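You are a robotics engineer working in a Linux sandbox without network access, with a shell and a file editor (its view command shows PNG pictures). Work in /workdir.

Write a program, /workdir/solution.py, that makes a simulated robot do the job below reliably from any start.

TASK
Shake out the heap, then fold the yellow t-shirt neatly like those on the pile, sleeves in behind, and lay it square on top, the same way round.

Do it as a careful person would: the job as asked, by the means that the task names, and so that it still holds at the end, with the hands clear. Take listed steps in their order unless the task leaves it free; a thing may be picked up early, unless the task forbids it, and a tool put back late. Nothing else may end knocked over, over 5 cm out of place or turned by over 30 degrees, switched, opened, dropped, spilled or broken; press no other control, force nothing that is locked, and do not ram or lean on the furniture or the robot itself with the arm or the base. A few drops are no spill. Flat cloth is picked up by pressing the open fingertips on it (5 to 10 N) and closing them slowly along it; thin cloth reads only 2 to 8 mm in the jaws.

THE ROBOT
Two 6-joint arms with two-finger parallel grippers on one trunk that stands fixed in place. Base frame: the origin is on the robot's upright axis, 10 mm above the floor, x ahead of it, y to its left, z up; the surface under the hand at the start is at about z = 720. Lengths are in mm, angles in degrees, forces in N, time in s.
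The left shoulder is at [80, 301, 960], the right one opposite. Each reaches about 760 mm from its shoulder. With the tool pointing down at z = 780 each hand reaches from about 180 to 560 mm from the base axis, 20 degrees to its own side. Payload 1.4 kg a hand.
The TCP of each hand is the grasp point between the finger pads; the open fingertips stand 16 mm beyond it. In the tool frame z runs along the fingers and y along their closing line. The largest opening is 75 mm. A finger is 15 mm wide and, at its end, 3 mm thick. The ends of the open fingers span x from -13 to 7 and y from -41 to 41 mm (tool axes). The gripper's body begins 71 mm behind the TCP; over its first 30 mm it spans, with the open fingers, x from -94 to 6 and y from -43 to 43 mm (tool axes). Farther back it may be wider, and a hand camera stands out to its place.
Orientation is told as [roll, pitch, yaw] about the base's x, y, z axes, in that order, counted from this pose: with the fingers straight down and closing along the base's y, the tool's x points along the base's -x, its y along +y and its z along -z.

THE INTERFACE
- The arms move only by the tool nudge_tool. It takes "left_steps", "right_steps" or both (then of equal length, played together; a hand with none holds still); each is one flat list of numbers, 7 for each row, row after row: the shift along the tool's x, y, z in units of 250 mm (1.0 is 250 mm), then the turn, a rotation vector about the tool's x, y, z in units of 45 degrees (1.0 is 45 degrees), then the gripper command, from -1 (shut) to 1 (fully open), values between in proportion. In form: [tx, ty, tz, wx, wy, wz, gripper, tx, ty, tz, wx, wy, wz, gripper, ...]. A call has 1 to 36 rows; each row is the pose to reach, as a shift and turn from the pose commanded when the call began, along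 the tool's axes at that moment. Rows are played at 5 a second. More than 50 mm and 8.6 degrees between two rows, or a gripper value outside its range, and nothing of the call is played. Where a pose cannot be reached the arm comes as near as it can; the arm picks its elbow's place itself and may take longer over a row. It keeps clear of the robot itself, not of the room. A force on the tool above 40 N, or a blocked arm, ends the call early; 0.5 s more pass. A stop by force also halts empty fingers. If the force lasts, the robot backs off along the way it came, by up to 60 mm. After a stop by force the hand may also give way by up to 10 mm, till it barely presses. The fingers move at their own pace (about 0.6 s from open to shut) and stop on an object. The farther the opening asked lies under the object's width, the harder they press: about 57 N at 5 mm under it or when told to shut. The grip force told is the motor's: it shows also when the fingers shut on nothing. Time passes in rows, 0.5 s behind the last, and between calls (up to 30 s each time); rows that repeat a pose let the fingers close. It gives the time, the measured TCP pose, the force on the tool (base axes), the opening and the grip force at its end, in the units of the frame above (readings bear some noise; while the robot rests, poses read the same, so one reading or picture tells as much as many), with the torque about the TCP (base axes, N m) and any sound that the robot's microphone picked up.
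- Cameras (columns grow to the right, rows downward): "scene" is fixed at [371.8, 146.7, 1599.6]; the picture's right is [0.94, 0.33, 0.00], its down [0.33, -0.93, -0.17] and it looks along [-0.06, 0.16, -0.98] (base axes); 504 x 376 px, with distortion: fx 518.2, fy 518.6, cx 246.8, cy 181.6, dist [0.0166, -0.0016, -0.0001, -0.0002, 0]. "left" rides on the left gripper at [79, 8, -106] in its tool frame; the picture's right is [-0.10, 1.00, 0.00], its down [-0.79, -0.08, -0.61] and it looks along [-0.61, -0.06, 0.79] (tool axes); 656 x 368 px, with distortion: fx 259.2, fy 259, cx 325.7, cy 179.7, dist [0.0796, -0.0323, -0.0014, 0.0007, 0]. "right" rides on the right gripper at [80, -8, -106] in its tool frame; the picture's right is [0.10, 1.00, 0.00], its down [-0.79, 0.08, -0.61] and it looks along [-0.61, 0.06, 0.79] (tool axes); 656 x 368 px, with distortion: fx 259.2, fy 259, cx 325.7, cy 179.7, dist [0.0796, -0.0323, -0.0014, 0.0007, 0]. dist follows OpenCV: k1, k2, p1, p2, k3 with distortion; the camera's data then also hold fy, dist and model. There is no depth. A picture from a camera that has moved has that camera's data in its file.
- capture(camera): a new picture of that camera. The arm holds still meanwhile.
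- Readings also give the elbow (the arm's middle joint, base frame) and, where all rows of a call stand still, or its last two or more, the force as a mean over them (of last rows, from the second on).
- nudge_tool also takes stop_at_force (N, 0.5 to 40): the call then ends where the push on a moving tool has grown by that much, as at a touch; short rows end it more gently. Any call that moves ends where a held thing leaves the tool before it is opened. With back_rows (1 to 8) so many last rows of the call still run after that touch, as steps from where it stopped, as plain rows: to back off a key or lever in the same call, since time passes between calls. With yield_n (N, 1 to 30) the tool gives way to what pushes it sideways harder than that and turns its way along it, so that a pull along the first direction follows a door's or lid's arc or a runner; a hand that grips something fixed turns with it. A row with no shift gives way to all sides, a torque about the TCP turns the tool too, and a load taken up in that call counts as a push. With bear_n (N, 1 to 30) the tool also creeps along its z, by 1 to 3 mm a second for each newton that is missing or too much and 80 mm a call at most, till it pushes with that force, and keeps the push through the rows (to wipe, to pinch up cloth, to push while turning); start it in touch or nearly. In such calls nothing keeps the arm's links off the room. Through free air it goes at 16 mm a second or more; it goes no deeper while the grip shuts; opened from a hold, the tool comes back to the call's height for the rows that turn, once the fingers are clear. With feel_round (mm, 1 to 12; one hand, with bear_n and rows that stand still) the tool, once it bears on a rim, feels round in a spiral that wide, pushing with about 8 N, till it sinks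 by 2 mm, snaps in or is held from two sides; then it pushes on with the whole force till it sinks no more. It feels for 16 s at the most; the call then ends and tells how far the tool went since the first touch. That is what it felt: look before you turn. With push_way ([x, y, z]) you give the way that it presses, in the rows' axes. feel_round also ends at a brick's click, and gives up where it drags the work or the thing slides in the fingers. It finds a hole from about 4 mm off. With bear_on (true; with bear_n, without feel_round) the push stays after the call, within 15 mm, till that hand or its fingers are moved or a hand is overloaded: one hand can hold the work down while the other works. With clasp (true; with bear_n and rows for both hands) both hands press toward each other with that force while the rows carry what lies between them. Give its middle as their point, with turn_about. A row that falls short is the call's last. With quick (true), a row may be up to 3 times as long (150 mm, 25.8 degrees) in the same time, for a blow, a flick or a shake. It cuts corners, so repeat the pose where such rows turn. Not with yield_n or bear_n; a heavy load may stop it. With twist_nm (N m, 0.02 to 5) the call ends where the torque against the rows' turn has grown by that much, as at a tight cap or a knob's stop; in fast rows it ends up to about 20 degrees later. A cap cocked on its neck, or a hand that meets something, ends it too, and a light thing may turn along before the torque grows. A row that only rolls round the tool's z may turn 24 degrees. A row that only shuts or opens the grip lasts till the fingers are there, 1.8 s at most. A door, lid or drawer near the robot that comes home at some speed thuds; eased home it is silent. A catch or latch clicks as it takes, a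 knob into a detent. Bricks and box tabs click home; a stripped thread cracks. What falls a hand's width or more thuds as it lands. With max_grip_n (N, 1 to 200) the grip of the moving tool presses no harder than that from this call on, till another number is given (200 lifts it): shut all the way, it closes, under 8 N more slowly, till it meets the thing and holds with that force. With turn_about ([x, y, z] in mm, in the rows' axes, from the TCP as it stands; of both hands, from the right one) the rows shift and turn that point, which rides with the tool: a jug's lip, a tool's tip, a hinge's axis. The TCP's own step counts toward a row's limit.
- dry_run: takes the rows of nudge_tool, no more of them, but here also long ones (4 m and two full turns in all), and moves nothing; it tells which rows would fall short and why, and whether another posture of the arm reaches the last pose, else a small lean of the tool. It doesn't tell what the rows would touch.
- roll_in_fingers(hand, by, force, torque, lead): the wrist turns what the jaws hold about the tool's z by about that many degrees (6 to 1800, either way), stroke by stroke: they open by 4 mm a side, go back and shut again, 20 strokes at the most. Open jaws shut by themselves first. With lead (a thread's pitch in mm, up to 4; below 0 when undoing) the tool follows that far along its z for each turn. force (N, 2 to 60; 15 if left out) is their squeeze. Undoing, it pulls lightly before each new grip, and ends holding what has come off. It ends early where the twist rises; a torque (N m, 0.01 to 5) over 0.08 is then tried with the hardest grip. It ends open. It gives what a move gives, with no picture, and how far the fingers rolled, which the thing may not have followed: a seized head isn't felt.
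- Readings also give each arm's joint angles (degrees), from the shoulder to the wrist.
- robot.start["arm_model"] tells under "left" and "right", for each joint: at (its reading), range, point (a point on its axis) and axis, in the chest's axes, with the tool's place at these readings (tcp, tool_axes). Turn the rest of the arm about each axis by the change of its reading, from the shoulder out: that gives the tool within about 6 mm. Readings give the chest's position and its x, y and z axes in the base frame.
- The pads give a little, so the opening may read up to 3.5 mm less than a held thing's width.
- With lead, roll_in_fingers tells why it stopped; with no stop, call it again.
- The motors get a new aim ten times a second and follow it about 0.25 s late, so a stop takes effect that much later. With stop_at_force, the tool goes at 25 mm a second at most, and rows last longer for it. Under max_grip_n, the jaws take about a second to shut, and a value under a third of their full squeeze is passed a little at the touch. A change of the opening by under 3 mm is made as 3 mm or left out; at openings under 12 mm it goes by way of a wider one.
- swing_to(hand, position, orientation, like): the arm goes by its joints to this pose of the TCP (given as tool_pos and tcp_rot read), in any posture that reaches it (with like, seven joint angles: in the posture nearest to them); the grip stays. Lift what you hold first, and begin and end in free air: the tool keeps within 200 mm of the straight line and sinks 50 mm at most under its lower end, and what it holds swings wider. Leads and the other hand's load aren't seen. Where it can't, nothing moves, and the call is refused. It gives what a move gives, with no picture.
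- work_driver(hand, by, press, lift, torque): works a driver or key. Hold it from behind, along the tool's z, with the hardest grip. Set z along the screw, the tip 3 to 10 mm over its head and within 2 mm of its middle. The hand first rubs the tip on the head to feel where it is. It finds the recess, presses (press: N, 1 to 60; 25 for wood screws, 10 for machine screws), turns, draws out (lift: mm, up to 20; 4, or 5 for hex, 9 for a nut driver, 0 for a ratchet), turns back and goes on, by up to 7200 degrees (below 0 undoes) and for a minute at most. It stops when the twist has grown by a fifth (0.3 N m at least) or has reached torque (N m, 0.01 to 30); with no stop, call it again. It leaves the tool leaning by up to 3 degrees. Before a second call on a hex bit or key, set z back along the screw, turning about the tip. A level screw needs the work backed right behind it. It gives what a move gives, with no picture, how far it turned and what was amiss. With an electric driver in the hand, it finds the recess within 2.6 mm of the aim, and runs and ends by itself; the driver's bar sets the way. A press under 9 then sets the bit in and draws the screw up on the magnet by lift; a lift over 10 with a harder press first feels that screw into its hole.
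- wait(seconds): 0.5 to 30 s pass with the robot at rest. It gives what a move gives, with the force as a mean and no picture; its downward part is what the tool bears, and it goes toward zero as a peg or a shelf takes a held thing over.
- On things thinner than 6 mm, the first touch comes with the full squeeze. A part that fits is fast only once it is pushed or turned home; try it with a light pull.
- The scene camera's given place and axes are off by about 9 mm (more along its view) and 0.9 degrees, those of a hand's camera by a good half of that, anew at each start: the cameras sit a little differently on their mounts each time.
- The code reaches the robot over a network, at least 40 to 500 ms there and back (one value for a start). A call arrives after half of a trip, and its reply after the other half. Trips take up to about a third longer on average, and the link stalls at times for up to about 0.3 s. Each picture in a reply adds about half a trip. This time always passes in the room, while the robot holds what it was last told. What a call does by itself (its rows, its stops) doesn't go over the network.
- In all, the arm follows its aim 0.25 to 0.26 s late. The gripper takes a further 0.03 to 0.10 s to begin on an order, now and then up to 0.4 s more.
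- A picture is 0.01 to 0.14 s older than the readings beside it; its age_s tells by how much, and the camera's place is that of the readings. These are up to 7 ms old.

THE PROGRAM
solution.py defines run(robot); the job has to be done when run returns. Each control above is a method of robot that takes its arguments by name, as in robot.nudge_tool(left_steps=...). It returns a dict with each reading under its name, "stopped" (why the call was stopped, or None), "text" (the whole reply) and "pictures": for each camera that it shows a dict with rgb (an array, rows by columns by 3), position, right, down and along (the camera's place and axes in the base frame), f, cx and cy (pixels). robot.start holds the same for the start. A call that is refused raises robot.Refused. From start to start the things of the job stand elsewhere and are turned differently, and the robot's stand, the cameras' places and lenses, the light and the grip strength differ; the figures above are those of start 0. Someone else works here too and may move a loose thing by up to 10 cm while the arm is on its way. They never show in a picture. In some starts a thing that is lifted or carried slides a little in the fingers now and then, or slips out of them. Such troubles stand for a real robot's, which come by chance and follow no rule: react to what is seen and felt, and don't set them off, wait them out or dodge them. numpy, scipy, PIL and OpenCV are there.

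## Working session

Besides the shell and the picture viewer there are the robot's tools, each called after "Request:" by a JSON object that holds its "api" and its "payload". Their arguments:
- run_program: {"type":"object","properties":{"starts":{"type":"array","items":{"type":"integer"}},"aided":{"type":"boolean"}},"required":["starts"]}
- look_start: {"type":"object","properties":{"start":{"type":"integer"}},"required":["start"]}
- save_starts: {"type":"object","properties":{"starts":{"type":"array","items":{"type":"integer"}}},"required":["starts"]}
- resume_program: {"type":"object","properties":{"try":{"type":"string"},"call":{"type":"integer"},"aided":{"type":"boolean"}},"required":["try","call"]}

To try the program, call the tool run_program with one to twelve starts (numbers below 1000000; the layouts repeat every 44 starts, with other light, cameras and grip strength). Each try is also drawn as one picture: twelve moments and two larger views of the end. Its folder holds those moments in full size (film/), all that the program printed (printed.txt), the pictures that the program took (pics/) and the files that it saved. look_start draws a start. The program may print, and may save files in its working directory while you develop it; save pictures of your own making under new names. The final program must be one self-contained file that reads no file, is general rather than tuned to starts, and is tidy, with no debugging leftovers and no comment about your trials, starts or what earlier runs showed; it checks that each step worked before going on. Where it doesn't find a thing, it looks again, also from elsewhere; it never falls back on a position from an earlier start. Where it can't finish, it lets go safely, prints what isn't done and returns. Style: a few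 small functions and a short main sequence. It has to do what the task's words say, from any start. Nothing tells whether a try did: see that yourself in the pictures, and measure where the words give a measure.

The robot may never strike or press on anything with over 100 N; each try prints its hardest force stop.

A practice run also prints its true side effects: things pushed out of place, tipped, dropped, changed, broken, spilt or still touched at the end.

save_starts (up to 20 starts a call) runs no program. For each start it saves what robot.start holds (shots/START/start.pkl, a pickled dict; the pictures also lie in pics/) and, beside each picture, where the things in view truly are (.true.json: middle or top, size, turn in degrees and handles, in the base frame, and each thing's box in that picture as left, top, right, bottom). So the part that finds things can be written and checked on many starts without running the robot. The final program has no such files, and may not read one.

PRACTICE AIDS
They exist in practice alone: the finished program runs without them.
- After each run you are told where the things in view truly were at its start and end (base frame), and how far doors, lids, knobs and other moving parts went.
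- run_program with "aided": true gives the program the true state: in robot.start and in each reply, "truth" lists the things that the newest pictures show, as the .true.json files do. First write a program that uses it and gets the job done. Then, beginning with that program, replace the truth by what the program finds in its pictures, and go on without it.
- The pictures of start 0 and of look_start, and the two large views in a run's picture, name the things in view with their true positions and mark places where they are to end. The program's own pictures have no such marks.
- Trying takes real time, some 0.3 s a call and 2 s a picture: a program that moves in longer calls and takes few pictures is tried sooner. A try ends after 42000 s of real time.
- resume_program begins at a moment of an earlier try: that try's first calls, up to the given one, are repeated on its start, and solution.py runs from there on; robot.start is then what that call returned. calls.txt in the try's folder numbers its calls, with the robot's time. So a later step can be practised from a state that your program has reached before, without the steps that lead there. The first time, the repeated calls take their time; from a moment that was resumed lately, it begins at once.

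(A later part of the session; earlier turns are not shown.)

```bash
cd /workdir && wc -l src/*.py && cat src/a_geometry.py src/b_vision.py
```

```text
  119 src/a_geometry.py
  143 src/b_vision.py
  160 src/c_rig.py
  154 src/d_calibrate.py
  301 src/e_spread.py
  244 src/f_fold.py
   29 src/g_main.py
 1150 total
"""Shake out a heaped t-shirt, fold it with the sleeves behind and lay it on the pile."""
from contextlib import suppress
from itertools import product

import cv2
import numpy as np
from scipy import ndimage
from scipy.optimize import least_squares
from scipy.spatial.transform import Rotation

LEFT, RIGHT = HANDS = ("left", "right")
SIDES = {LEFT: 1, RIGHT: -1}
ARM_BASE = {LEFT: np.array([60.0, 300.0]), RIGHT: np.array([60.0, -300.0])}
SHOULDER_OUT, SHOULDER_Z, UPPER_ARM, FOREARM, WRIST_LINK = 20.0, 960.0, 264.0, 252.2, 74.0
JOINT_MIN = np.array([-130, -80, 19, -70, -80, -113])
JOINT_MAX = np.array([130, 110, 156, 98, 80, 113])
TIP = np.array([-3.0, 0.0, 16.0])  # fingertips from the TCP, tool axes
WRIST = np.array([-41.0, 0.0, -182.3])  # wrist from the fingertips
LENS = np.array([82.0, 0.0, -122.0])  # hand camera from the fingertips
MOTOR = np.array([-72.0, 0.0, -110.0])  # the far end of the gripper's body
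PALM = np.array(list(product((-90, 10), (-45, 45), [-87])))  # the corners of the gripper's body
TRUNK = np.array([197, 520, 895])  # camera and motor have to stay beyond one of these
COLUMN = 112.0  # and so far from the arm's upright axis
DOWN = np.diag([-1.0, 1.0, -1.0])
REACH = 674.0  # on the table, from an arm's base
OPEN = 75.0
FINGER_HALF = 10.0
EVASIONS = np.array(sorted(product(range(-30, 31, 3), range(-50, 61)), key=lambda e: np.hypot(*e)))  # of yaw and lean
JOINT_STIFFNESS = np.array([80e3, 80e3, 40e3])  # shoulder, elbow, wrist: N mm per radian
# How far off the readings may be: the six joints, the arm's base, the camera's turn and its shift.
LIKELY_ERROR = np.array([0.3, 0.6, 0.5, 3, 3, 3, 12, 12, 4, 0.4, 0.4, 0.4, 5, 5, 6])
JOINTS, BASE, LENS_TURN, LENS_SHIFT = slice(0, 6), slice(6, 9), slice(9, 12), slice(12, 15)
PARK = {LEFT: dict(at=(230, 640), h=220, yaw=60, lean=10), RIGHT: dict(at=(290, -480), h=240, yaw=0, lean=10)}
READY = {LEFT: dict(at=(400, 420), h=200, yaw=10, lean=10, roll=0, spin=0),
         RIGHT: dict(at=(240, 40), h=200, yaw=62, lean=15, roll=0, spin=0)}
WORK_MIDDLE = np.array([440.0, 380.0])
LAID = np.array([285.0, 280.0])  # where the laid shirt's near edge has to be for both hands to reach its right shoulder
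HEM_X, STRIP_Y = 675.0, 280.0  # where the shirt has to lie for both hands to reach its shoulders
HANDOVER = np.array([348.0, 205.0])  # where both hands can pick up cloth
# Half the outline of the spread shirt: along it from the collar, and across from its middle line.
HALF_SHIRT = np.array([(13, 0), (0, 57), (37, 133), (110, 235), (188, 198), (183, 157), (425, 157)], float)
HALF_FLOPPED = np.array([(123, 0), (123, 120), (135, 235), (175, 235), (200, 157), (425, 157)], float)  # shoulders fallen over
HALF_STRIP = np.array([(13, 0), (0, 57), (15, 92), (425, 80)], float)  # side folded in
SHIRT_LENGTH = HALF_SHIRT[:, 0].max()
CUFF_SPAN = 2 * HALF_SHIRT[:, 1].max() - 10
SHOULDER = 97.0  # the middle of a shoulder seam, from the middle line
SLEEVE_BAND = (35, 195)  # between these distances from the collar lie the sleeves


class Failed(Exception):
    """A step did not work."""


# ---------------------------------------------------------------- geometry

def heading(degrees):
    return np.array([np.cos(np.radians(degrees)), np.sin(np.radians(degrees))])


def bearing(vector):
    return float(np.degrees(np.arctan2(vector[1], vector[0])))


def wrap(degrees):
    return (degrees + 180) % 360 - 180


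def length(vector):
    return np.linalg.norm(vector, axis=-1)


def tool_axes(yaw, lean, roll=0.0, spin=0.0):
    """Fingers down and turned by yaw; their tips then point ahead by lean and to the left by roll, and spin."""
    angles = np.stack(np.broadcast_arrays(yaw, -np.asarray(lean), roll), -1)
    spun = Rotation.from_euler("z", spin, degrees=True).as_matrix()
    return Rotation.from_euler("ZYX", angles, degrees=True).as_matrix() @ spun @ DOWN


def joints_for(hand, tip, axes):
    """The arm's joint angles for a pose of the fingertips."""
    wrist = tip + axes @ WRIST
    away = wrist[..., :2] - ARM_BASE[hand]
    swing = np.arctan2(away[..., 1], away[..., 0])
    cos, sin = np.cos(swing)[..., None], np.sin(swing)[..., None]
    out = cos * axes[..., 0, :] + sin * axes[..., 1, :]
    across = cos * axes[..., 1, :] - sin * axes[..., 0, :]
    pitch = np.arctan2(out[..., 2], -axes[..., 2, 2])
    r = length(away) - SHOULDER_OUT - WRIST_LINK * np.sin(pitch)
    z = wrist[..., 2] - SHOULDER_Z + WRIST_LINK * np.cos(pitch)
    elbow = np.arccos(np.clip((r * r + z * z - UPPER_ARM ** 2 - FOREARM ** 2) / (2 * UPPER_ARM * FOREARM), -1, 1))
    shoulder = np.arctan2(r, z) - np.arctan2(FOREARM * np.sin(elbow), UPPER_ARM + FOREARM * np.cos(elbow))
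    return np.degrees(np.stack([swing, shoulder, elbow, np.pi - pitch - shoulder - elbow,
                                np.arcsin(np.clip(across[..., 2], -1, 1)),
                                np.arctan2(-across[..., 0], across[..., 1])], -1))


def pose_for(hand, joints):
    """The pose of the fingertips at these joint angles."""
    swing, shoulder, elbow, nod, tilt, spin = joints
    pitch = 180 - shoulder - elbow - nod
    z, r = UPPER_ARM * heading(shoulder) + FOREARM * heading(shoulder + elbow) + WRIST_LINK * heading(180 - pitch)
    axes = tool_axes(swing, pitch, tilt, spin)
    wrist = np.append(ARM_BASE[hand] + (SHOULDER_OUT + r) * heading(swing), SHOULDER_Z + z)
    return wrist - axes @ WRIST, axes


def steps_between(hand, start, end, step, turn):
    """In how many even steps the joints get from start to end, if the tool may only move and turn so far in each."""
    for count in range(1, 200):
        tips, axes = map(np.array, zip(*[pose_for(hand, joints[:6]) for joints in np.linspace(start, end, count + 1)]))
        turns = Rotation.from_matrix(axes[1:] @ axes[:-1].transpose(0, 2, 1)).magnitude()
        if length(np.diff(tips - axes @ TIP, axis=0)).max() < step and turns.max() < np.radians(turn):
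            break
    return count


def within_range(joints):
    return ((joints > JOINT_MIN) & (joints < JOINT_MAX)).all(-1)


# ---------------------------------------------------------------- pictures

def project(picture, place, axes, points):
    """Pixels of points, for a camera at that place with those axes; far outside where out of view."""
    local = (points - place) @ axes
    depth = np.maximum(local[..., 2], 1e-3)
    x, y = local[..., 0] / depth, local[..., 1] / depth
    k1, k2, p1, p2, k3 = picture["dist"]
    r = np.minimum(x * x + y * y, 2.6)
    scale = 1 + k1 * r + k2 * r * r + k3 * r ** 3
    x, y = np.clip(x, -3, 3), np.clip(y, -3, 3)
    return np.stack([picture["f"] * (x * scale + 2 * p1 * x * y + p2 * (r + 2 * x * x)) + picture["cx"],
                     picture["fy"] * (y * scale + 2 * p2 * x * y + p1 * (r + 2 * y * y)) + picture["cy"]], -1)


def clear_of_gripper(picture, tip, axes):
    """Which pixels of a hand camera its own open gripper leaves free."""
    finger = np.array([(-13, 33, 6), (15, 33, 6), (15, 46, 6), (-13, 46, 6),
                       (15, 30, -66), (15, 68, -66), (-60, 30, -76), (-60, 90, -76)])
    body = np.array([(x, y, -84) for x in (16, -90) for y in (-66, 66)])
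    free = np.ones(picture["rgb"].shape[:2], np.uint8)
    for part in (finger, finger * [1, -1, 1], body):
        pixels = project(picture, picture["place"], picture["axes"], tip + part @ axes.T)
        cv2.fillConvexPoly(free, cv2.convexHull(pixels.astype(np.int32)), 0)
    return free


class TopView:
    """A level plane as seen from above, pieced together from pictures; cloth within the box to ignore does not count."""

    def __init__(self, pictures, z, ignore=None, low=(120, -480), high=(920, 920), cell=2.0):
        self.low, self.cell = np.array(low, float), cell
        self.xy = np.stack(np.meshgrid(*[np.arange(a, b, cell) for a, b in zip(low, high)], indexing="ij"), -1)
        points = np.dstack([self.xy, np.full(self.xy.shape[:2], z)])
        self.rgb = np.zeros(points.shape, np.float32)
        slant = np.full(points.shape[:2], np.inf)
        for picture in pictures:
            pixels = project(picture, picture["place"], picture["axes"], points).astype(np.float32)
            own = length(self.xy - picture["place"][:2]) / (picture["place"][2] - z)
            better = (cv2.remap(picture["free"], pixels, None, cv2.INTER_NEAREST) > 0) & (own < np.minimum(slant, 1.6))
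            self.rgb[better] = cv2.remap(picture["rgb"], pixels, None, cv2.INTER_LINEAR,
                                         borderMode=cv2.BORDER_REPLICATE)[better]
            slant[better] = own[better]
        self.seen = np.isfinite(slant)
        self.known = self.seen & ~ignore.covers(self.xy, 20) if ignore else self.seen
        red, green, blue = cv2.split(cv2.GaussianBlur(self.rgb, (0, 0), 1.5 / cell))
        yellow = (np.minimum(red, green) - blue > 0.26 * (red + 12)) & (green - blue > 0.5 * (red - blue))
        self.cloth = ndimage.binary_opening(ndimage.binary_fill_holes(yellow & self.seen), iterations=2)

    def garments(self):
        """The yellow patches, largest first."""
        labels, count = ndimage.label(self.cloth & self.known)
        patches = [labels == k for k in range(1, count + 1)]
        return sorted((p for p in patches if p.sum() * self.cell ** 2 > 8000), key=np.sum, reverse=True)

    def inks(self, patch):
        """Maps of the share of browner, of paler and of dark dull marks among a patch's plain cloth."""
        red, green, blue = cv2.split(cv2.GaussianBlur(self.rgb, (0, 0), 1 / self.cell) + 8)
        hue, light = [value / np.median(value[patch]) for value in (green / red, green)]
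        pallor = blue / green - np.median((blue / green)[patch])
        inner = ndimage.binary_erosion(ndimage.binary_closing(patch, iterations=10), iterations=2)
        return [cv2.GaussianBlur(np.float32(marks & inner), (0, 0), 12 / self.cell)
                for marks in (hue < 0.9, pallor > 0.25, (hue < 0.98) & (pallor > 0.1) & (light < 0.6))]

    def printed(self, patch):
        """Where a patch has the most of both browner and paler marks, and their share there."""
        share = np.minimum(*self.inks(patch)[:2])
        return self.xy[np.unravel_index(share.argmax(), share.shape)], share.max()

    def shade(self, points):
        """How deep the narrow shadows of edges and creases are at these points."""
        light = cv2.GaussianBlur(np.log(self.rgb[..., 1] + 10), (0, 0), 0.8)
        cells = (np.asarray(points) - self.low) / self.cell
        return ndimage.map_coordinates(cv2.morphologyEx(light, cv2.MORPH_BLACKHAT, np.ones((11, 11))), np.moveaxis(cells, -1, 0), order=1)


class Box:
    """A rectangle on the table: u runs along it from its middle, v to the left."""

    def __init__(self, middle, direction, size=(0, 0), top=0):
        self.middle, self.direction, self.size, self.top = np.asarray(middle, float), direction, np.asarray(size, float), top
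        self.axes = np.array([heading(direction), heading(direction + 90)])

    def at(self, u, v):
        return self.middle + u * self.axes[0] + v * self.axes[1]

    def local(self, points):
        return (points - self.middle) @ self.axes.T

    def covers(self, points, margin=0):
        return (abs(self.local(points)) < self.size / 2 + margin).all(-1)


class Garment:
    """A yellow patch in a top view."""

    def __init__(self, view, patch):
        self.view, self.patch = view, patch
        self.points = view.xy[patch]
        self.area = patch.sum() * view.cell ** 2
        contour = max(cv2.findContours(patch.astype(np.uint8), cv2.RETR_EXTERNAL, cv2.CHAIN_APPROX_NONE)[0], key=len)
        self.outline = view.xy[contour[:, 0, 1], contour[:, 0, 0]]
        self.depth = ndimage.distance_transform_edt(patch)[patch] * view.cell
        self.mark, _ = view.printed(patch)

    def shows_print(self, box):
        """Whether the print is to be seen on the part that lies within a box."""
        part = self.patch & box.covers(self.view.xy)
        return part.any() and sum(marks.max() for marks in self.view.inks(part)[1:]) > 0.2

    def farthest(self, direction, inside=0, among=True):
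        """The point farthest in a direction among those that lie so far inside the outline."""
        points = self.points[(self.depth >= inside) & among]
        if not len(points):
            raise Failed("there is no cloth where it should be")
        return points[np.argmax(points @ heading(direction))]

    def box(self, roughly):
        """The rectangle whose sides follow the outline best, pointing roughly in this direction."""
        def misfit(x):
            return (abs(Box(x[:2], x[2]).local(self.outline)) - x[3:] / 2).max(-1)

        turns = roughly + np.arange(-45, 46, 3)
        spans = [np.ptp(Box((0, 0), turn).local(self.outline), axis=0) for turn in turns]
        best = np.argmin(np.prod(spans, -1))
        x = least_squares(misfit, [*self.points.mean(0), turns[best], *spans[best]], loss="soft_l1", f_scale=3).x
        return Box(x[:2], x[2], x[3:])

    def as_spread(self, left_half=HALF_SHIRT, right_half=HALF_SHIRT):
        """Where the shirt begins if it lies in this shape with its collar toward the robot, and their overlap."""
        shape = np.vstack([left_half, right_half[::-1] * [1, -1]]).astype(np.float32)

        def inside_by(x, points):
            return np.array([cv2.pointPolygonTest(shape, tuple(p), True) for p in Box(x[:2], x[2]).local(points)])

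        guess = self.points[:, 0].max() - SHIRT_LENGTH, self.points[:, 1].mean(), 0
        x = least_squares(inside_by, guess, args=(self.outline[::3],), loss="cauchy", f_scale=6,
                          jac=lambda x, p: np.transpose([inside_by(x + d, p) - inside_by(x - d, p) for d in np.eye(3) / 2])).x
        known = self.view.known[::4, ::4]
        covered, cloth = inside_by(x, self.view.xy[::4, ::4][known]) > 0, self.patch[::4, ::4][known]
        return Box(x[:2], x[2]), (covered & cloth).sum() / (covered | cloth).sum()
```

```bash
cd /workdir && cat src/c_rig.py src/d_calibrate.py
```

```text
# ---------------------------------------------------------------- the robot

class Rig:
    """Both arms and their cameras, with the errors of their readings taken out.

    A hand's state is: at (x, y), h (of its lowest point over the table), yaw, lean, roll, spin, grip (opening) and press (N).
    """

    def __init__(self, robot):
        self.robot, self.reading = robot, robot.start
        self.table, self.pile = 730.0, None
        self.error = {hand: np.zeros(len(LIKELY_ERROR)) for hand in HANDS}
        self.state, self.command, self.mount = {hand: dict(grip=OPEN) for hand in HANDS}, {}, {}
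        for hand in HANDS:
            tip, axes = self.read_pose(hand)
            picture = robot.start["pictures"][hand]
            lens = np.stack([picture[k] for k in ("right", "down", "along")], -1)
            self.mount[hand] = axes.T @ (picture["position"] - tip), axes.T @ lens
        self.take_bearings()
        self.read_state()

    def read_pose(self, hand):
        axes = Rotation.from_euler("xyz", self.reading[hand + "_tcp_rot"], degrees=True).as_matrix() @ DOWN
        return self.reading[hand + "_tool_pos"] + axes @ TIP, axes

    def true_pose(self, hand):
        tip, axes = pose_for(hand, joints_for(hand, *self.read_pose(hand)) + self.error[hand][JOINTS])
        return tip + self.error[hand][BASE], axes

    def read_state(self):
        for hand in HANDS:
            tip, axes = self.true_pose(hand)
            yaw, pitch, roll = Rotation.from_matrix(axes @ DOWN).as_euler("ZYX", degrees=True)
            self.state[hand] = dict(at=tip[:2], h=tip[2] - self.table, yaw=yaw, lean=-pitch, roll=roll, spin=0,
                                    grip=self.state[hand]["grip"], press=0)

    def take_bearings(self):
        """Make the poses now read the commanded ones."""
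        for hand in HANDS:
            self.command[hand] = self.read_pose(hand)
            with suppress(self.robot.Refused):
                self.robot.swing_to(hand=hand, position=list(self.reading[hand + "_tool_pos"]),
                                    orientation=list(self.reading[hand + "_tcp_rot"]),
                                    like=list(self.reading[hand + "_joint angles"]))

    def clears_pile(self, tip, axes):
        """Whether camera and body of a gripper stay off the pile in these poses."""
        parts = np.array([tip + axes @ LENS - [0, 0, 16], *[tip + axes @ corner for corner in PALM]])
        return not self.pile or ~(self.pile.covers(parts[..., :2], 30) & (parts[..., 2] < self.table + self.pile.top + 10)).any(0)

    def aim(self, hand, state):
        """The joint angles to command for a state, turning and leaning the hand where it must; or None."""
        error, spin = self.error[hand], 0
        tip = np.append(state["at"], self.table + state["h"]) - error[BASE]
        for _ in range(3):
            wrist = (joints_for(hand, tip, tool_axes(state["yaw"], state["lean"], state["roll"], spin)) - error[JOINTS])[5]
            spin += np.clip(state["spin"] - spin, JOINT_MIN[5] + 3 - wrist, JOINT_MAX[5] - 3 - wrist)
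        options = tool_axes(state["yaw"] + EVASIONS[:, 0], state["lean"] + EVASIONS[:, 1], state["roll"], spin)
        tips = tip + np.outer(abs(options[:, 2, :2]) @ [FINGER_HALF, state["grip"] / 2], [0, 0, 1])
        joints = joints_for(hand, tips, options) - error[JOINTS]
        usable = within_range(joints)
        for part in (tips + options @ LENS, tips + options @ MOTOR):
            usable &= (abs(part) > TRUNK).any(-1) & (part[:, 2] > self.table + 38) & (length(part[:, :2] - ARM_BASE[hand]) > COLUMN)
        if not usable.any():
            return None
        joints = joints[np.argmax(usable * (1 + self.clears_pile(tips + error[BASE], options)))]
        links = [SHOULDER_OUT, UPPER_ARM * heading(joints[1])[1], FOREARM * heading(joints[1] + joints[2])[1]]
        levers = length(state["at"] - ARM_BASE[hand]) - np.cumsum(links)
        joints[1:4] += np.degrees(state["press"] * levers / JOINT_STIFFNESS)
        return joints

    def reaches(self, hand, *points):
        return all(self.aim(hand, {**self.state[hand], **point}) is not None for point in points)

    def way_to(self, hand, start, goal, count):
        """Evenly spaced joint angles and openings from one state to another: straight if possible."""
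        states = [{key: value + (goal[key] - value) * k / count for key, value in start.items()} for k in range(1, count + 1)]
        aims = {k: joints for k, state in enumerate(states, 1) if (joints := self.aim(hand, state)) is not None}
        if count not in aims:
            raise Failed(f"{np.round(goal['at'])} is out of the {hand} hand's reach")
        return [np.append(aims[min(n for n in aims if n >= k)], state["grip"]) for k, state in enumerate(states, 1)]

    def move(self, ways, quick=False, step=None):
        """Take each hand through its list of waypoints; a waypoint names what changes. Quick moves go by the joints."""
        step, turn = step or (110 if quick else 45), 24 if quick else 8
        state = dict(self.state)
        rows = {hand: [np.append(joints_for(hand, *self.command[hand]), state[hand]["grip"])] for hand in ways}
        for points in zip(*ways.values()):
            goals = {hand: {key: np.asarray(point.get(key, value), float) for key, value in state[hand].items()}
                     for hand, point in zip(ways, points)}
            count = max(point.get("rows", 1) for point in points)
            for hand in () if quick else ways:
                count = max(count, steps_between(hand, rows[hand][-1], *self.way_to(hand, state[hand], goals[hand], 1), step, turn))
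            for aims in zip(*[self.way_to(hand, state[hand], goals[hand], count) for hand in ways]):
                parts = max(steps_between(hand, rows[hand][-1], aim, max(step, 48), turn) for hand, aim in zip(ways, aims))
                for hand, aim in zip(ways, aims):
                    rows[hand] += list(np.linspace(rows[hand][-1], aim, parts + 1)[1:])
            state.update(goals)
        self.state = state
        for first in range(1, len(rows[hand]), 36):
            self.play({hand: [(*pose_for(hand, row[:6]), row[6]) for row in rows[hand][first:first + 36]] for hand in ways}, quick)

    def play(self, rows, quick):
        steps = {}
        for hand, poses in rows.items():
            tip0, axes0 = self.command[hand]
            steps[hand + "_steps"] = [float(value) for tip, axes, grip in poses for value in (
                *axes0.T @ (tip - axes @ TIP - tip0 + axes0 @ TIP) / 250,
                *Rotation.from_matrix(axes0.T @ axes).as_rotvec(degrees=True) / 45,
                np.clip(2 * grip / OPEN - 1, -1, 1))]
            self.command[hand] = poses[-1][:2]
        try:
            self.reading = self.robot.nudge_tool(quick=quick, **steps)
            trouble = self.reading["stopped"] or next((key for key in self.reading if "out of reach" in key), None)
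        except self.robot.Refused as refusal:
            trouble = str(refusal)
        if trouble:
            short = max(length((self.read_pose(hand)[0] - self.command[hand][0])[:2]) for hand in rows)
            self.take_bearings()
            if self.reading.get("stopped") or short > 20:
                self.read_state()
                raise Failed(trouble)

    def camera(self, picture, error):
        """The true place and axes of the camera that took a picture."""
        offset, lens = self.mount[picture["hand"]]
        tip, axes = pose_for(picture["hand"], picture["joints"] + error[JOINTS])
        turn = Rotation.from_rotvec(error[LENS_TURN], degrees=True).as_matrix()
        return tip + error[BASE] + axes @ (offset + error[LENS_SHIFT]), axes @ turn @ lens

    def look(self, hand, **where):
        """Take a picture with a hand's camera from a waypoint."""
        self.move({hand: [{"grip": OPEN, "roll": 0, "spin": 0, "press": 0, **where}, {}]}, quick=True)
        return self.picture(hand)

    def picture(self, hand):
        picture = dict(self.robot.capture(camera=hand)["pictures"][hand], hand=hand)
        picture.update(place=picture["position"], axes=np.stack([picture[k] for k in ("right", "down", "along")], -1))
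        offset, lens = self.mount[hand]
        axes = picture["axes"] @ lens.T
        tip = picture["place"] - axes @ offset
        picture.update(joints=joints_for(hand, tip, axes), free=clear_of_gripper(picture, tip, axes))
        picture["place"], picture["axes"] = self.camera(picture, self.error[hand])
        return picture

    def close_view(self, hand, height, low, high, cell=2.0):
        """What a hand sees from where it is, between two corners."""
        picture = self.picture(hand)
        return TopView([dict(picture, free=picture["free"] + 1)], self.table + height, None, low, high, cell)

    def park(self, hand):
        """Raise a hand, upright if it can be, and take it aside."""
        state = dict(self.state[hand], h=max(self.state[hand]["h"], 160), press=0)
        raised = [point for point in (dict(state, roll=0), state) if self.reaches(hand, point)]
        self.move({hand: raised[:1] + [dict(PARK[hand], roll=0, spin=0, press=0, grip=OPEN)]}, quick=True)

    def holds(self, hand, least=0.3):
        return self.reading[hand + "_gripper_width"] > least


# ---------------------------------------------------------------- getting to know the place

def find_print(rig):
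    """Where the print of the pile's top shirt is, and a picture that shows all of it."""
    stations = [-80, -220, 50]
    for _ in range(6):
        picture = rig.look(RIGHT, at=(275, stations[0]), h=250, yaw=0, lean=-5)
        stations.append(stations.pop(0))
        view = TopView([picture], rig.table + 40)
        for spot, strength in map(view.printed, view.garments()):
            print('patch', spot, strength)  # DEV
            if strength > 0.2 and view.seen[length(view.xy - spot) < 45].all():
                return np.append(spot, rig.table + 40), picture
            if strength > 0.2:
                stations.insert(0, spot[1])
    raise Failed("the pile is not to be seen")


def viewpoints(rig, hand, mark):
    """Widely differing waypoints from which a hand's camera sees the mark."""
    options = np.array(list(product(range(-100, 101, 10), range(-20, 41, 10), range(-30, 31, 15),
                                    range(-36, 37, 12), (240, 300, 360))), float)
    turn, lean, roll, aside, distance = options.T
    yaw = bearing(mark[:2] - ARM_BASE[hand]) + turn
    axes = tool_axes(yaw, lean, roll)
    ray = np.stack(np.broadcast_arrays(-0.36, np.tan(np.radians(aside)), 1), -1)
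    lens = mark - np.einsum("nij,nj->ni", axes, ray * (distance / length(ray))[:, None])
    tip = lens - axes @ LENS
    usable = (within_range(joints_for(hand, tip, axes)) & within_range(joints_for(hand, tip + [0, 0, FINGER_HALF], axes))
              & (tip[:, 0] > 235) & (lens[:, 0] > 210) & (tip[:, 2] > mark[2] + 110) & (lens[:, 2] > mark[2] + 0.65 * distance))
    for part in (LENS, MOTOR, WRIST):
        usable &= length((tip + axes @ part)[:, :2] - ARM_BASE[hand] * [1, -1]) > 260  # clear of the other arm
    for wish_turn, wish in product((-90, 0, 90), ((-20, 0, -36, 240), (30, 0, -36, 360), (30, 0, 36, 240), (-20, 0, 36, 360))):
        k = np.argmin(length((options - [wish_turn, *wish]) / [10, 15, 40, 12, 80]) + 1e3 * ~usable)
        yield dict(at=tip[k, :2], h=tip[k, 2] - rig.table, yaw=yaw[k], lean=lean[k], roll=roll[k])


def sight(picture, pattern, mark):
    """The pixel at which a picture shows the pattern that lies near the mark, or None."""
    view = TopView([picture], mark[2], None, mark[:2] - 120, mark[:2] + 120, 1.0)
    if not view.cloth.any():
        return None
    view.rgb[~view.seen] = np.median(view.rgb[view.cloth], 0)
    match = cv2.matchTemplate(view.rgb, pattern, cv2.TM_CCOEFF_NORMED)
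    middle = view.xy[np.unravel_index(match.argmax(), match.shape)] + (np.array(pattern.shape[:2]) - 1) / 2
    if match.max() < 0.7 or not view.seen[length(view.xy - middle) < 18].all():
        return None
    return project(picture, picture["place"], picture["axes"], np.append(middle, mark[2]))


def calibrate(rig):
    """Find the errors of joints and camera mounts by watching the pile's print from many sides."""
    rig.park(LEFT)
    mark, picture = find_print(rig)
    pattern = TopView([picture], mark[2], None, mark[:2] - 30, mark[:2] + 30.5, 1.0).rgb
    sightings = []
    for hand in (RIGHT, LEFT):
        pictures = [rig.look(hand, **where) for where in viewpoints(rig, hand, mark)]
        found = [(picture, pixel) for picture in pictures if (pixel := sight(picture, pattern, mark)) is not None]
        rig.park(hand)
        print(hand, 'found', len(found))  # DEV
        if len(found) < 7:
            raise Failed("the pile's print was lost from view")
        sightings += found

    def misfit(x):
        errors = dict(zip(HANDS, np.split(x[3:], 2)))
        off = [project(picture, *rig.camera(picture, errors[picture["hand"]]), mark + x[:3]) - pixel for picture, pixel in sightings]
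        return np.concatenate([np.ravel(off) / 0.7, x[3:] / np.tile(LIKELY_ERROR, 2)])

    fit = least_squares(misfit, np.zeros(3 + 2 * len(LIKELY_ERROR)), loss="soft_l1", f_scale=2)
    print('fit', np.abs(fit.fun[:-30]).mean().round(2), *np.split(fit.x[3:], 2), mark + fit.x[:3])  # DEV
    pixels, errors = np.split(abs(fit.fun), [2 * len(sightings)])
    if pixels.mean() > 3.5 or errors.max() > 4:
        raise Failed("the pile did not lie still")
    rig.error = dict(zip(HANDS, np.split(fit.x[3:], 2)))
    rig.read_state()
    return mark + fit.x[:3]


def touch(rig, hand, spot, above):
    """The height at which the fingertips, coming down from above, meet the table."""
    over = dict(at=spot, yaw=bearing(spot - ARM_BASE[hand]), lean=0, roll=0, grip=35, h=170)
    rig.move({hand: [over, dict(h=above + 15)]}, quick=True)
    for h in np.arange(above, above - 120, -7.0):
        rig.move({hand: [dict(h=h)]})
        tip, axes = rig.true_pose(hand)
        reached = tip[2] - FINGER_HALF * abs(axes[2, 0]) - rig.table
        if reached - h > 13:
            rig.move({hand: [dict(h=170)]}, quick=True)
            return reached
    raise Failed("the table was not found")


def look_down(rig, hand, direction):
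    """A picture, from high up, of the band of table that runs in this direction from the arm's base."""
    side = -1 if hand == LEFT else 1
    turn = dict(yaw=direction + 85 * side, lean=-16, roll=-28 * side)
    tip = np.append(ARM_BASE[hand] + 345 * heading(direction), 453) - tool_axes(**turn) @ LENS
    return rig.look(hand, at=tip[:2], h=tip[2], **turn)


def survey(rig, hand, near, height, ignore=None):
    """The garment nearest to a point, looked at from above until all of its outline has been seen."""
    first = bearing(near - ARM_BASE[hand])
    directions = sorted(set(np.clip(first + 18 * np.arange(-4.5, 5), -64, 64)), key=lambda d: abs(d - first))
    pictures = [look_down(rig, hand, directions.pop(0))]
    while directions:
        pictures.append(look_down(rig, hand, directions.pop(0)))
        view = TopView(pictures, rig.table + height, ignore)
        patches = view.garments()
        if patches:
            patch = min(patches, key=lambda p: length(view.xy[p] - near).min())
            hidden = view.xy[ndimage.binary_dilation(patch, iterations=5) & ~view.seen & (view.xy[..., 0] > TRUNK[0])]
            wanted = [d for d in map(bearing, hidden - ARM_BASE[hand]) if abs(d) < 70]
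            if len(wanted) < 10:
                return Garment(view, patch)
            directions.sort(key=lambda d: abs(d - wanted[0]))
    raise Failed("the garment could not be seen whole")


def find_shirt(rig, near, height=4):
    return survey(rig, LEFT, near, height, rig.pile)


def find_pile(rig, near, top, ignore=None):
    """Note the top shirt of the pile as a box that points toward its collar."""
    shirt = survey(rig, RIGHT, near, top - 8, ignore)
    rig.pile = shirt.box(bearing(shirt.points.mean(0) - shirt.mark))
    rig.pile.top = top
    pile = rig.pile; print('pile', pile.middle, round(pile.direction), pile.size, round(top), pile.local(shirt.mark)); rig.pb = (pile.middle, pile.direction, pile.size); rig.ph = top  # DEV


def bare_spot(wish, shirt, pile):
    """The spot nearest to the wished one where nothing lies on the table."""
    spots = np.array(list(product(range(250, 460, 10), range(0, 650, 10))), float)
    free = (length(spots[:, None] - shirt.points[::20]).min(1) > 55) & ~pile.covers(spots, 70)
    return spots[np.argmin(length(spots - wish) + 1e4 * ~free)]


def prepare(rig):
    """Calibrate the arms, find the pile and feel for the table."""
    mark = calibrate(rig)
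    find_pile(rig, mark[:2], mark[2] - rig.table)
    rig.park(RIGHT)
    heap = find_shirt(rig, WORK_MIDDLE)
    table = touch(rig, LEFT, bare_spot((430, 550), heap, rig.pile), rig.pile.top - 20)
    rig.park(LEFT)
    rig.error[RIGHT][BASE][2] += table - touch(rig, RIGHT, bare_spot((260, 220), heap, rig.pile), table + 14)
    rig.table += table
    rig.pile.top -= table
    rig.read_state()
```

```bash
cd /workdir && cat src/e_spread.py
```

```text
# ---------------------------------------------------------------- handling cloth

def pinch(rig, grips, opening, force, sweep=0, least=0.9, steer=None, floor=0):
    """Pick up cloth under each hand's waypoint; where too little is caught, try again farther in.

    With sweep, the hand starts so far outward and comes in as it closes, to take an edge through all its layers.
    steer corrects a waypoint once the hand is over it.
    """
    def inward(grip, by):
        return grip["at"] + by * heading(grip["inward"])

    rig.move({hand: [READY[hand], {**grip, "at": inward(grip, -sweep), "grip": opening}, dict(h=floor + 45), {}]
              for hand, grip in grips.items()}, quick=True)
    if steer:
        grips = {hand: dict(grip, at=steer(rig, hand, grip)) for hand, grip in grips.items()}
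    for farther in (0, 6, 16):
        rig.move({hand: [dict(at=inward(grip, farther - sweep), h=floor + 30, grip=opening, rows=3), dict(h=floor + 12),
                         dict(h=floor + 1, rows=2), dict(press=force, rows=3),
                         dict(at=inward(grip, farther), grip=0, press=1.3 * force, rows=max(5, opening // 7)),
                         dict(press=force, rows=2), dict(h=floor + 12, press=0)] for hand, grip in grips.items()})
        grips = {hand: grip for hand, grip in grips.items() if not rig.holds(hand, least)}
        if not grips:
            return
        opening, force = opening + 3, force + 0.7
    raise Failed("the cloth was not caught")


def carry(rig, ways, **how):
    """Move with cloth in the hands and make sure that it is still there."""
    rig.move(ways, **how)
    if not all(rig.holds(hand) for hand in ways):
        raise Failed("the cloth slipped out")


def abreast(span, way):
    """Waypoints for both hands side by side, from the right hand's (x, y, h, lean)."""
    return {LEFT: [dict(at=(x, y + span), h=h, yaw=20, lean=lean) for x, y, h, lean in way],
            RIGHT: [dict(at=(x, y), h=h, yaw=bearing((x, y) - ARM_BASE[RIGHT]), lean=lean) for x, y, h, lean in way]}


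def let_go(rig, hands):
    rig.move({hand: [dict(grip=35, h=rig.state[hand]["h"] + 2, rows=3), dict(h=rig.state[hand]["h"] + 60)] for hand in hands})


def grip_at(hand, spot, inward, lean=20, h=80):
    return dict(at=spot, h=h, inward=inward, yaw=bearing(spot - ARM_BASE[hand]), lean=lean)


def can_pick(rig, hand, spot):
    """Whether a hand reaches a spot on the table and stays clear of the pile."""
    joints = rig.aim(hand, dict(grip_at(hand, spot, 0), h=0, roll=0, spin=0, grip=0, press=0))
    return joints is not None and spot[0] > 225 and length(spot - ARM_BASE[hand]) < REACH - 5 and rig.clears_pile(*pose_for(hand, joints))


def hand_over(rig, spot, lean):
    """Lay what the left hand holds where the right hand can take it."""
    start = rig.state[LEFT]["at"]
    high = np.clip(length(start - spot) / 3, 20, 130)
    carry(rig, {LEFT: [dict(at=(start + spot) / 2, h=high, lean=lean), dict(at=spot, h=14, yaw=0)]})
    let_go(rig, [LEFT])


def swing(rig, start, end, pivot, direction):
    """Bear on the cloth with the left hand and slide that spot round a pivot, which trails after it."""
    first, last = start - pivot, end - pivot
    way, turn, tail = [(start, 0)], 0, pivot
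    for t in np.linspace(0, 1, 9)[1:]:
        at = pivot + (length(first) * (1 - t) + length(last) * t) * heading(bearing(first) + t * wrap(bearing(last) - bearing(first)))
        tail = at - length(first) * heading(bearing(at - tail))
        way.append((at, wrap(bearing(at - tail) - bearing(first))))
    yaw = wrap(2 * direction + 140 + way[-1][1]) / 2 + 20 - way[-1][1] / 2
    rig.move({LEFT: [dict(at=start, h=110, yaw=yaw, lean=0, roll=0, spin=0, grip=OPEN), dict(h=55)]}, quick=True)
    rig.move({LEFT: [dict(h=15), dict(h=3, press=2, rows=3), *[dict(at=at, yaw=yaw + turn) for at, turn in way[1:]], {},
                     dict(h=23, press=0, rows=2), dict(h=100)]}, step=28)


def slide(rig, shirt, shift, direction):
    """Draw a flat shirt over the table by a spot near its leading side."""
    way = shift / length(shift)
    start = shirt.points.mean(0) + 95 * way
    swing(rig, start, start + shift, start - 1000 * way, direction)


def set_down(rig):
    """Lower whatever the hands hold, let it go and move them aside."""
    holding = [hand for hand in HANDS if rig.state[hand]["grip"] < 10 and rig.holds(hand)]
    aloft = any(rig.state[hand]["h"] > 150 for hand in holding)
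    with suppress(Failed):
        if aloft and len(holding) == 2:
            lay_away(rig, length(rig.state[LEFT]["at"] - rig.state[RIGHT]["at"]))
        elif aloft:
            hand, spot = (LEFT, WORK_MIDDLE) if LEFT in holding else (RIGHT, HANDOVER + [0, 50])
            rig.park(RIGHT if hand == LEFT else LEFT)
            rig.move({hand: [dict(grip_at(hand, spot, 0, 40, rig.state[hand]["h"]), roll=0, spin=0), dict(h=70)]})
    with suppress(Failed):
        rig.move({hand: [dict(grip=50, press=0, rows=4)] for hand in HANDS})
    for hand in HANDS:
        with suppress(Failed):
            rig.park(hand)


def persist(rig, tries, step):
    """Repeat a step, with empty hands, until it works; but only so often."""
    for _ in range(tries - 1):
        try:
            return step(rig)
        except Failed as failure:
            print("trying again:", failure)
            set_down(rig)
    return step(rig)


# ---------------------------------------------------------------- spreading the shirt

def far_ends(shirt):
    """Grips for two ends of the shirt, the right hand's first, and whether they are likely to be its cuffs.

    The cuffs are the side ends of an open shirt and stand out from a heap. Else a corner lies farthest away.
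    """
    heaped = length(np.ptp(shirt.points, axis=0)) < 380
    x, y = shirt.points.T
    usable = (x > 215) & (heaped | (x < 440) | (y > 250))
    hull = np.array([shirt.farthest(direction, 0, usable) for direction in range(0, 360, 5)])
    apart = length(hull[:, None] - hull)
    first = apart.max(1).argmax() if shirt.area < 55000 else 0
    ends, cuffs = hull[[first, apart[first].argmax()]], heaped
    for half in (HALF_SHIRT, HALF_FLOPPED):
        place, overlap = shirt.as_spread(half, half)
        if overlap > 0.8:
            ends, cuffs = [shirt.farthest(place.direction + turn, 0, usable) for turn in (-105, 105)], True
    near, far = sorted(ends, key=lambda end: length(end - ARM_BASE[RIGHT]))
    return *[grip_at(hand, shirt.farthest(bearing(end - other), 12, usable & (length(shirt.points - end) < 80)),
                     bearing(other - end), h=150) for hand, end, other in ((RIGHT, near, far), (LEFT, far, near))], cuffs


def lay_away(rig, span):
    """Lower the hanging shirt onto the table with the side that faces the robot up."""
    carry(rig, abreast(span, [(250, 230, 400, 50), (245, 240, 310, 40), (390, 255, 160, 45), (500, 265, 60, 50)]), step=38)


def shake_out(rig, right, left):
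    """Lift the shirt by two grips, stretch it until it holds the hands back, and shake it; gives their distance."""
    pinch(rig, {LEFT: left, RIGHT: right}, 28, 4, least=1.7)
    span = np.clip(length(left["at"] - right["at"]), 220, CUFF_SPAN - 100)
    carry(rig, {hand: [dict(h=150, lean=42)] + way for hand, way in abreast(span, [(420, 180, 430, 60)]).items()})
    for span in np.linspace(span, CUFF_SPAN, 5)[1:]:
        carry(rig, abreast(span, [(420, 180, 430, 60)]), step=30)
        if length(rig.true_pose(LEFT)[0] - rig.true_pose(RIGHT)[0]) < span - 22:
            span -= 22
            break
    print('span', round(span))  # DEV
    carry(rig, abreast(span, [(480, 180, 480, 72), (380, 180, 400, 52)] * 3 + [(420, 180, 430, 60)]), quick=True, step=140)
    return span


def faces_robot(rig, span):
    """Whether the hanging shirt has its print on the robot's side."""
    lay_away(rig, span)
    carry(rig, {LEFT: [dict(at=(445, 650), h=130, yaw=0, lean=10), {}]})
    view = TopView([rig.picture(LEFT)], rig.table + 15)
    for patch in view.garments(): keep(rig, Garment(view, patch))  # DEV
    body = Box((rig.state[LEFT]["at"] + rig.state[RIGHT]["at"]) / 2 - [0, 30], 0, (400, 240))
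    return any(Garment(view, patch).shows_print(body) for patch in view.garments()[:1])


def change_hands(rig):
    """Put the cuffs down so that each hand can take the other's; gives the new grips."""
    let_go(rig, [RIGHT])
    rig.park(RIGHT)
    hand_over(rig, HANDOVER, 42)
    shirt = find_shirt(rig, HANDOVER + [80, 80])
    return (grip_at(RIGHT, shirt.farthest(-110, 12, length(shirt.points - HANDOVER) < 75), 60, 32),
            dict(grip_at(LEFT, shirt.farthest(-60, 12, shirt.points[:, 0] > HANDOVER[0] + 80), 120), yaw=-105))


def lay_out(rig, span, shift):
    """Swing the hanging shirt's hem away and lay it down on the side that faces the robot."""
    way = np.array([(470, 155, 395, 72), (525, 155, 395, 80), (580, 155, 395, 88), (580, 155, 395, 88), (578, 155, 325, 80),
                    (545, 155, 235, 66), (497, 155, 165, 54), (449, 155, 115, 45), (403, 155, 82, 40), (360, 153, 62, 36),
                    (321, 152, 54, 30)]) + [*shift, 0, 0]
    carry(rig, abreast(span, [way[0]] * 6), step=20)
    carry(rig, abreast(span, way[1:]), quick=True, step=140)
    let_go(rig, HANDS)


def shake_and_lay(rig, shirt):
    """Shake the shirt out by two ends and lay it down; first bring one of them within the right hand's reach."""
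    right, left, cuffs = far_ends(shirt)
    print('ends', right["at"], left["at"], cuffs)  # DEV
    if not can_pick(rig, RIGHT, right["at"]):
        spot = next((spot for spot in np.linspace(right["at"], HANDOVER, 20) if cuffs and can_pick(rig, RIGHT, spot)), HANDOVER)
        pinch(rig, {LEFT: grip_at(LEFT, right["at"], right["inward"], 0, 150)}, 28, 4, least=1.7)
        if not cuffs:
            carry(rig, {LEFT: [dict(h=150, lean=42), dict(at=(430, 640), h=430, yaw=20, lean=60)]})
        hand_over(rig, spot + 25 * cuffs * heading(bearing(HANDOVER - right["at"])), 0)
        return
    span = shake_out(rig, right, left)
    cuffs = cuffs and span > CUFF_SPAN - 60
    if cuffs and not faces_robot(rig, span):
        span = shake_out(rig, *change_hands(rig))
    lay_out(rig, span, (0, 0) if cuffs and span > CUFF_SPAN - 60 else (-45, 85))


def flopped_shoulders(shirt):
    """For a shirt laid out with its shoulders fallen over on top: their crease, and how far beyond it each hand takes hold."""
    place, overlap = shirt.as_spread(HALF_FLOPPED, HALF_FLOPPED)
    if overlap < 0.86 or abs(place.direction) > 15:
        return None, None
    along, across = place.local(shirt.points).T
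    middle = along[abs(across) < 60]
    crease, short = Box(place.at(middle.min(), 0), place.direction), np.arange(2, 56)
    seams = SHIRT_LENGTH - np.ptp(middle) - short
    shades = {hand: shirt.view.shade([[crease.at(u - 0.48 * v, side * (SHOULDER + v)) for v in range(-35, 30, 2)] for u in seams]).mean(1)
              for hand, side in SIDES.items()}
    if np.max(list(shades.values())) < 0.07:
        return None, None
    likely = np.interp(short, (30, 55), (1, 0.3))
    return crease, {hand: seams[np.argmax(shades[hand] * likely)] - 13 for hand in HANDS}


def behind_seam(rig, hand, grip):
    """Where to pinch a shoulder, going by the shadow of its edge as that hand sees it."""
    spot, beyond = Box(grip["at"], grip["inward"] + 180), np.arange(-3, 27)
    view = rig.close_view(hand, 8, spot.middle - 60, spot.middle + 60)
    shade = view.shade([[spot.at(u, v) for v in range(-30, 31, 2)] for u in beyond]).mean(1)
    edge = beyond[np.argmax(shade * np.interp(beyond, (-3, 6, 18, 27), (0.5, 1, 1, 0.5)))]
    print('seam', hand, edge, round(shade.max(), 2)); glimpse(rig, view, hand, spot.middle, spot.at(edge, 0))  # DEV
    return spot.at(edge - V('inset', 10, 14), 0)


def open_shoulders(rig, crease, flaps):
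    """Turn back the shoulders, which have flopped over while the shirt hung by its cuffs."""
    rig.cycle = n = getattr(rig, 'cycle', 0) + 1  # DEV
    grips, ways = {}, {}
    for hand, side in SIDES.items():
        grips[hand] = dict(at=crease.at(flaps[hand], side * SHOULDER), h=80, inward=crease.direction - 154 * side,
                           yaw=-62 * side, lean=25, roll=4 * side)
        print('flap', hand, round(flaps[hand]), grips[hand]["at"])  # DEV
        arc = [dict(at=crease.at((flaps[hand] + t / 20) * heading(t)[0], side * (SHOULDER + t / 30)), yaw=-side * (62 + t / 10),
                    h=12 + 0.8 * flaps[hand] * heading(t)[1], roll=-side * t / 4.5) for t in range(30, 181, 30)]
        ways[hand] = [dict(point, at=np.maximum(point["at"], (188, 0))) for point in arc]
    pinch(rig, grips, 26, 2.8)
    hands(rig)  # DEV
    rig.move(ways, step=25)
    rig.move({hand: [dict(grip=25, rows=3), dict(at=rig.state[hand]["at"] + [14, 0], h=45),
                     dict(at=rig.state[hand]["at"] + [90, 0], h=130, roll=0)] for hand in HANDS})


def lies_open(shirt):
    """Where the shirt begins if it lies open on its face, collar toward the robot; else None."""
    place, overlap = shirt.as_spread()
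    face_up = shirt.shows_print(Box(place.at(170, 0), place.direction, (220, 160)))
    return place if overlap > 0.85 and not face_up and abs(place.direction) < 25 else None


def ready_to_fold(shirt):
    """Whether the shirt lies open at full length, clear of the table's edge."""
    place = lies_open(shirt)
    if not place or place.middle[0] < 200:
        return False
    along, across = place.local(shirt.points).T
    print('spread', place.middle.round(), round(place.direction), [round(np.ptp(along[abs(across - v) < 25])) for v in (-70, 70)])  # DEV
    return all(np.ptp(along[abs(across - v) < 25]) > SHIRT_LENGTH - 25 for v in (-70, 70))


def spread_step(rig, shirt):
    """Do what brings the shirt nearer to lying flat on its face, collar toward the robot."""
    opened = lies_open(shirt)
    crease, flaps = flopped_shoulders(shirt)
    if opened and opened.middle[0] < 200:
        slide(rig, shirt, np.array([235 - opened.middle[0], 95]), opened.direction)
    elif crease:
        off = LAID - crease.at(0, -SHOULDER)
        print('laid off', off.round(), round(crease.direction), length(crease.at(flaps[RIGHT], -SHOULDER) - ARM_BASE[RIGHT]).round())  # DEV
        beyond = length(crease.at(flaps[RIGHT], -SHOULDER) - ARM_BASE[RIGHT] - rig.error[RIGHT][BASE][:2]) - REACH
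        if off[0] > 20 or beyond > 0:
            slide(rig, shirt, off - [0, max(beyond + off @ heading(62) + 20, 0)], crease.direction)
        else:
            open_shoulders(rig, crease, flaps)
    else:
        shake_and_lay(rig, shirt)


def spread(rig):
    """Work on the shirt until it lies flat on its face."""
    near = WORK_MIDDLE
    for _ in range(30):
        rig.park(RIGHT)
        shirt = find_shirt(rig, near)
        near = shirt.points.mean(0)
        checkpoint(rig, 'spread')  # DEV
        if ready_to_fold(shirt):
            return shirt
        try:
            spread_step(rig, shirt)
        except Failed as failure:
            print("starting afresh:", failure)
            set_down(rig)
    raise Failed("the shirt could not be spread out")
```

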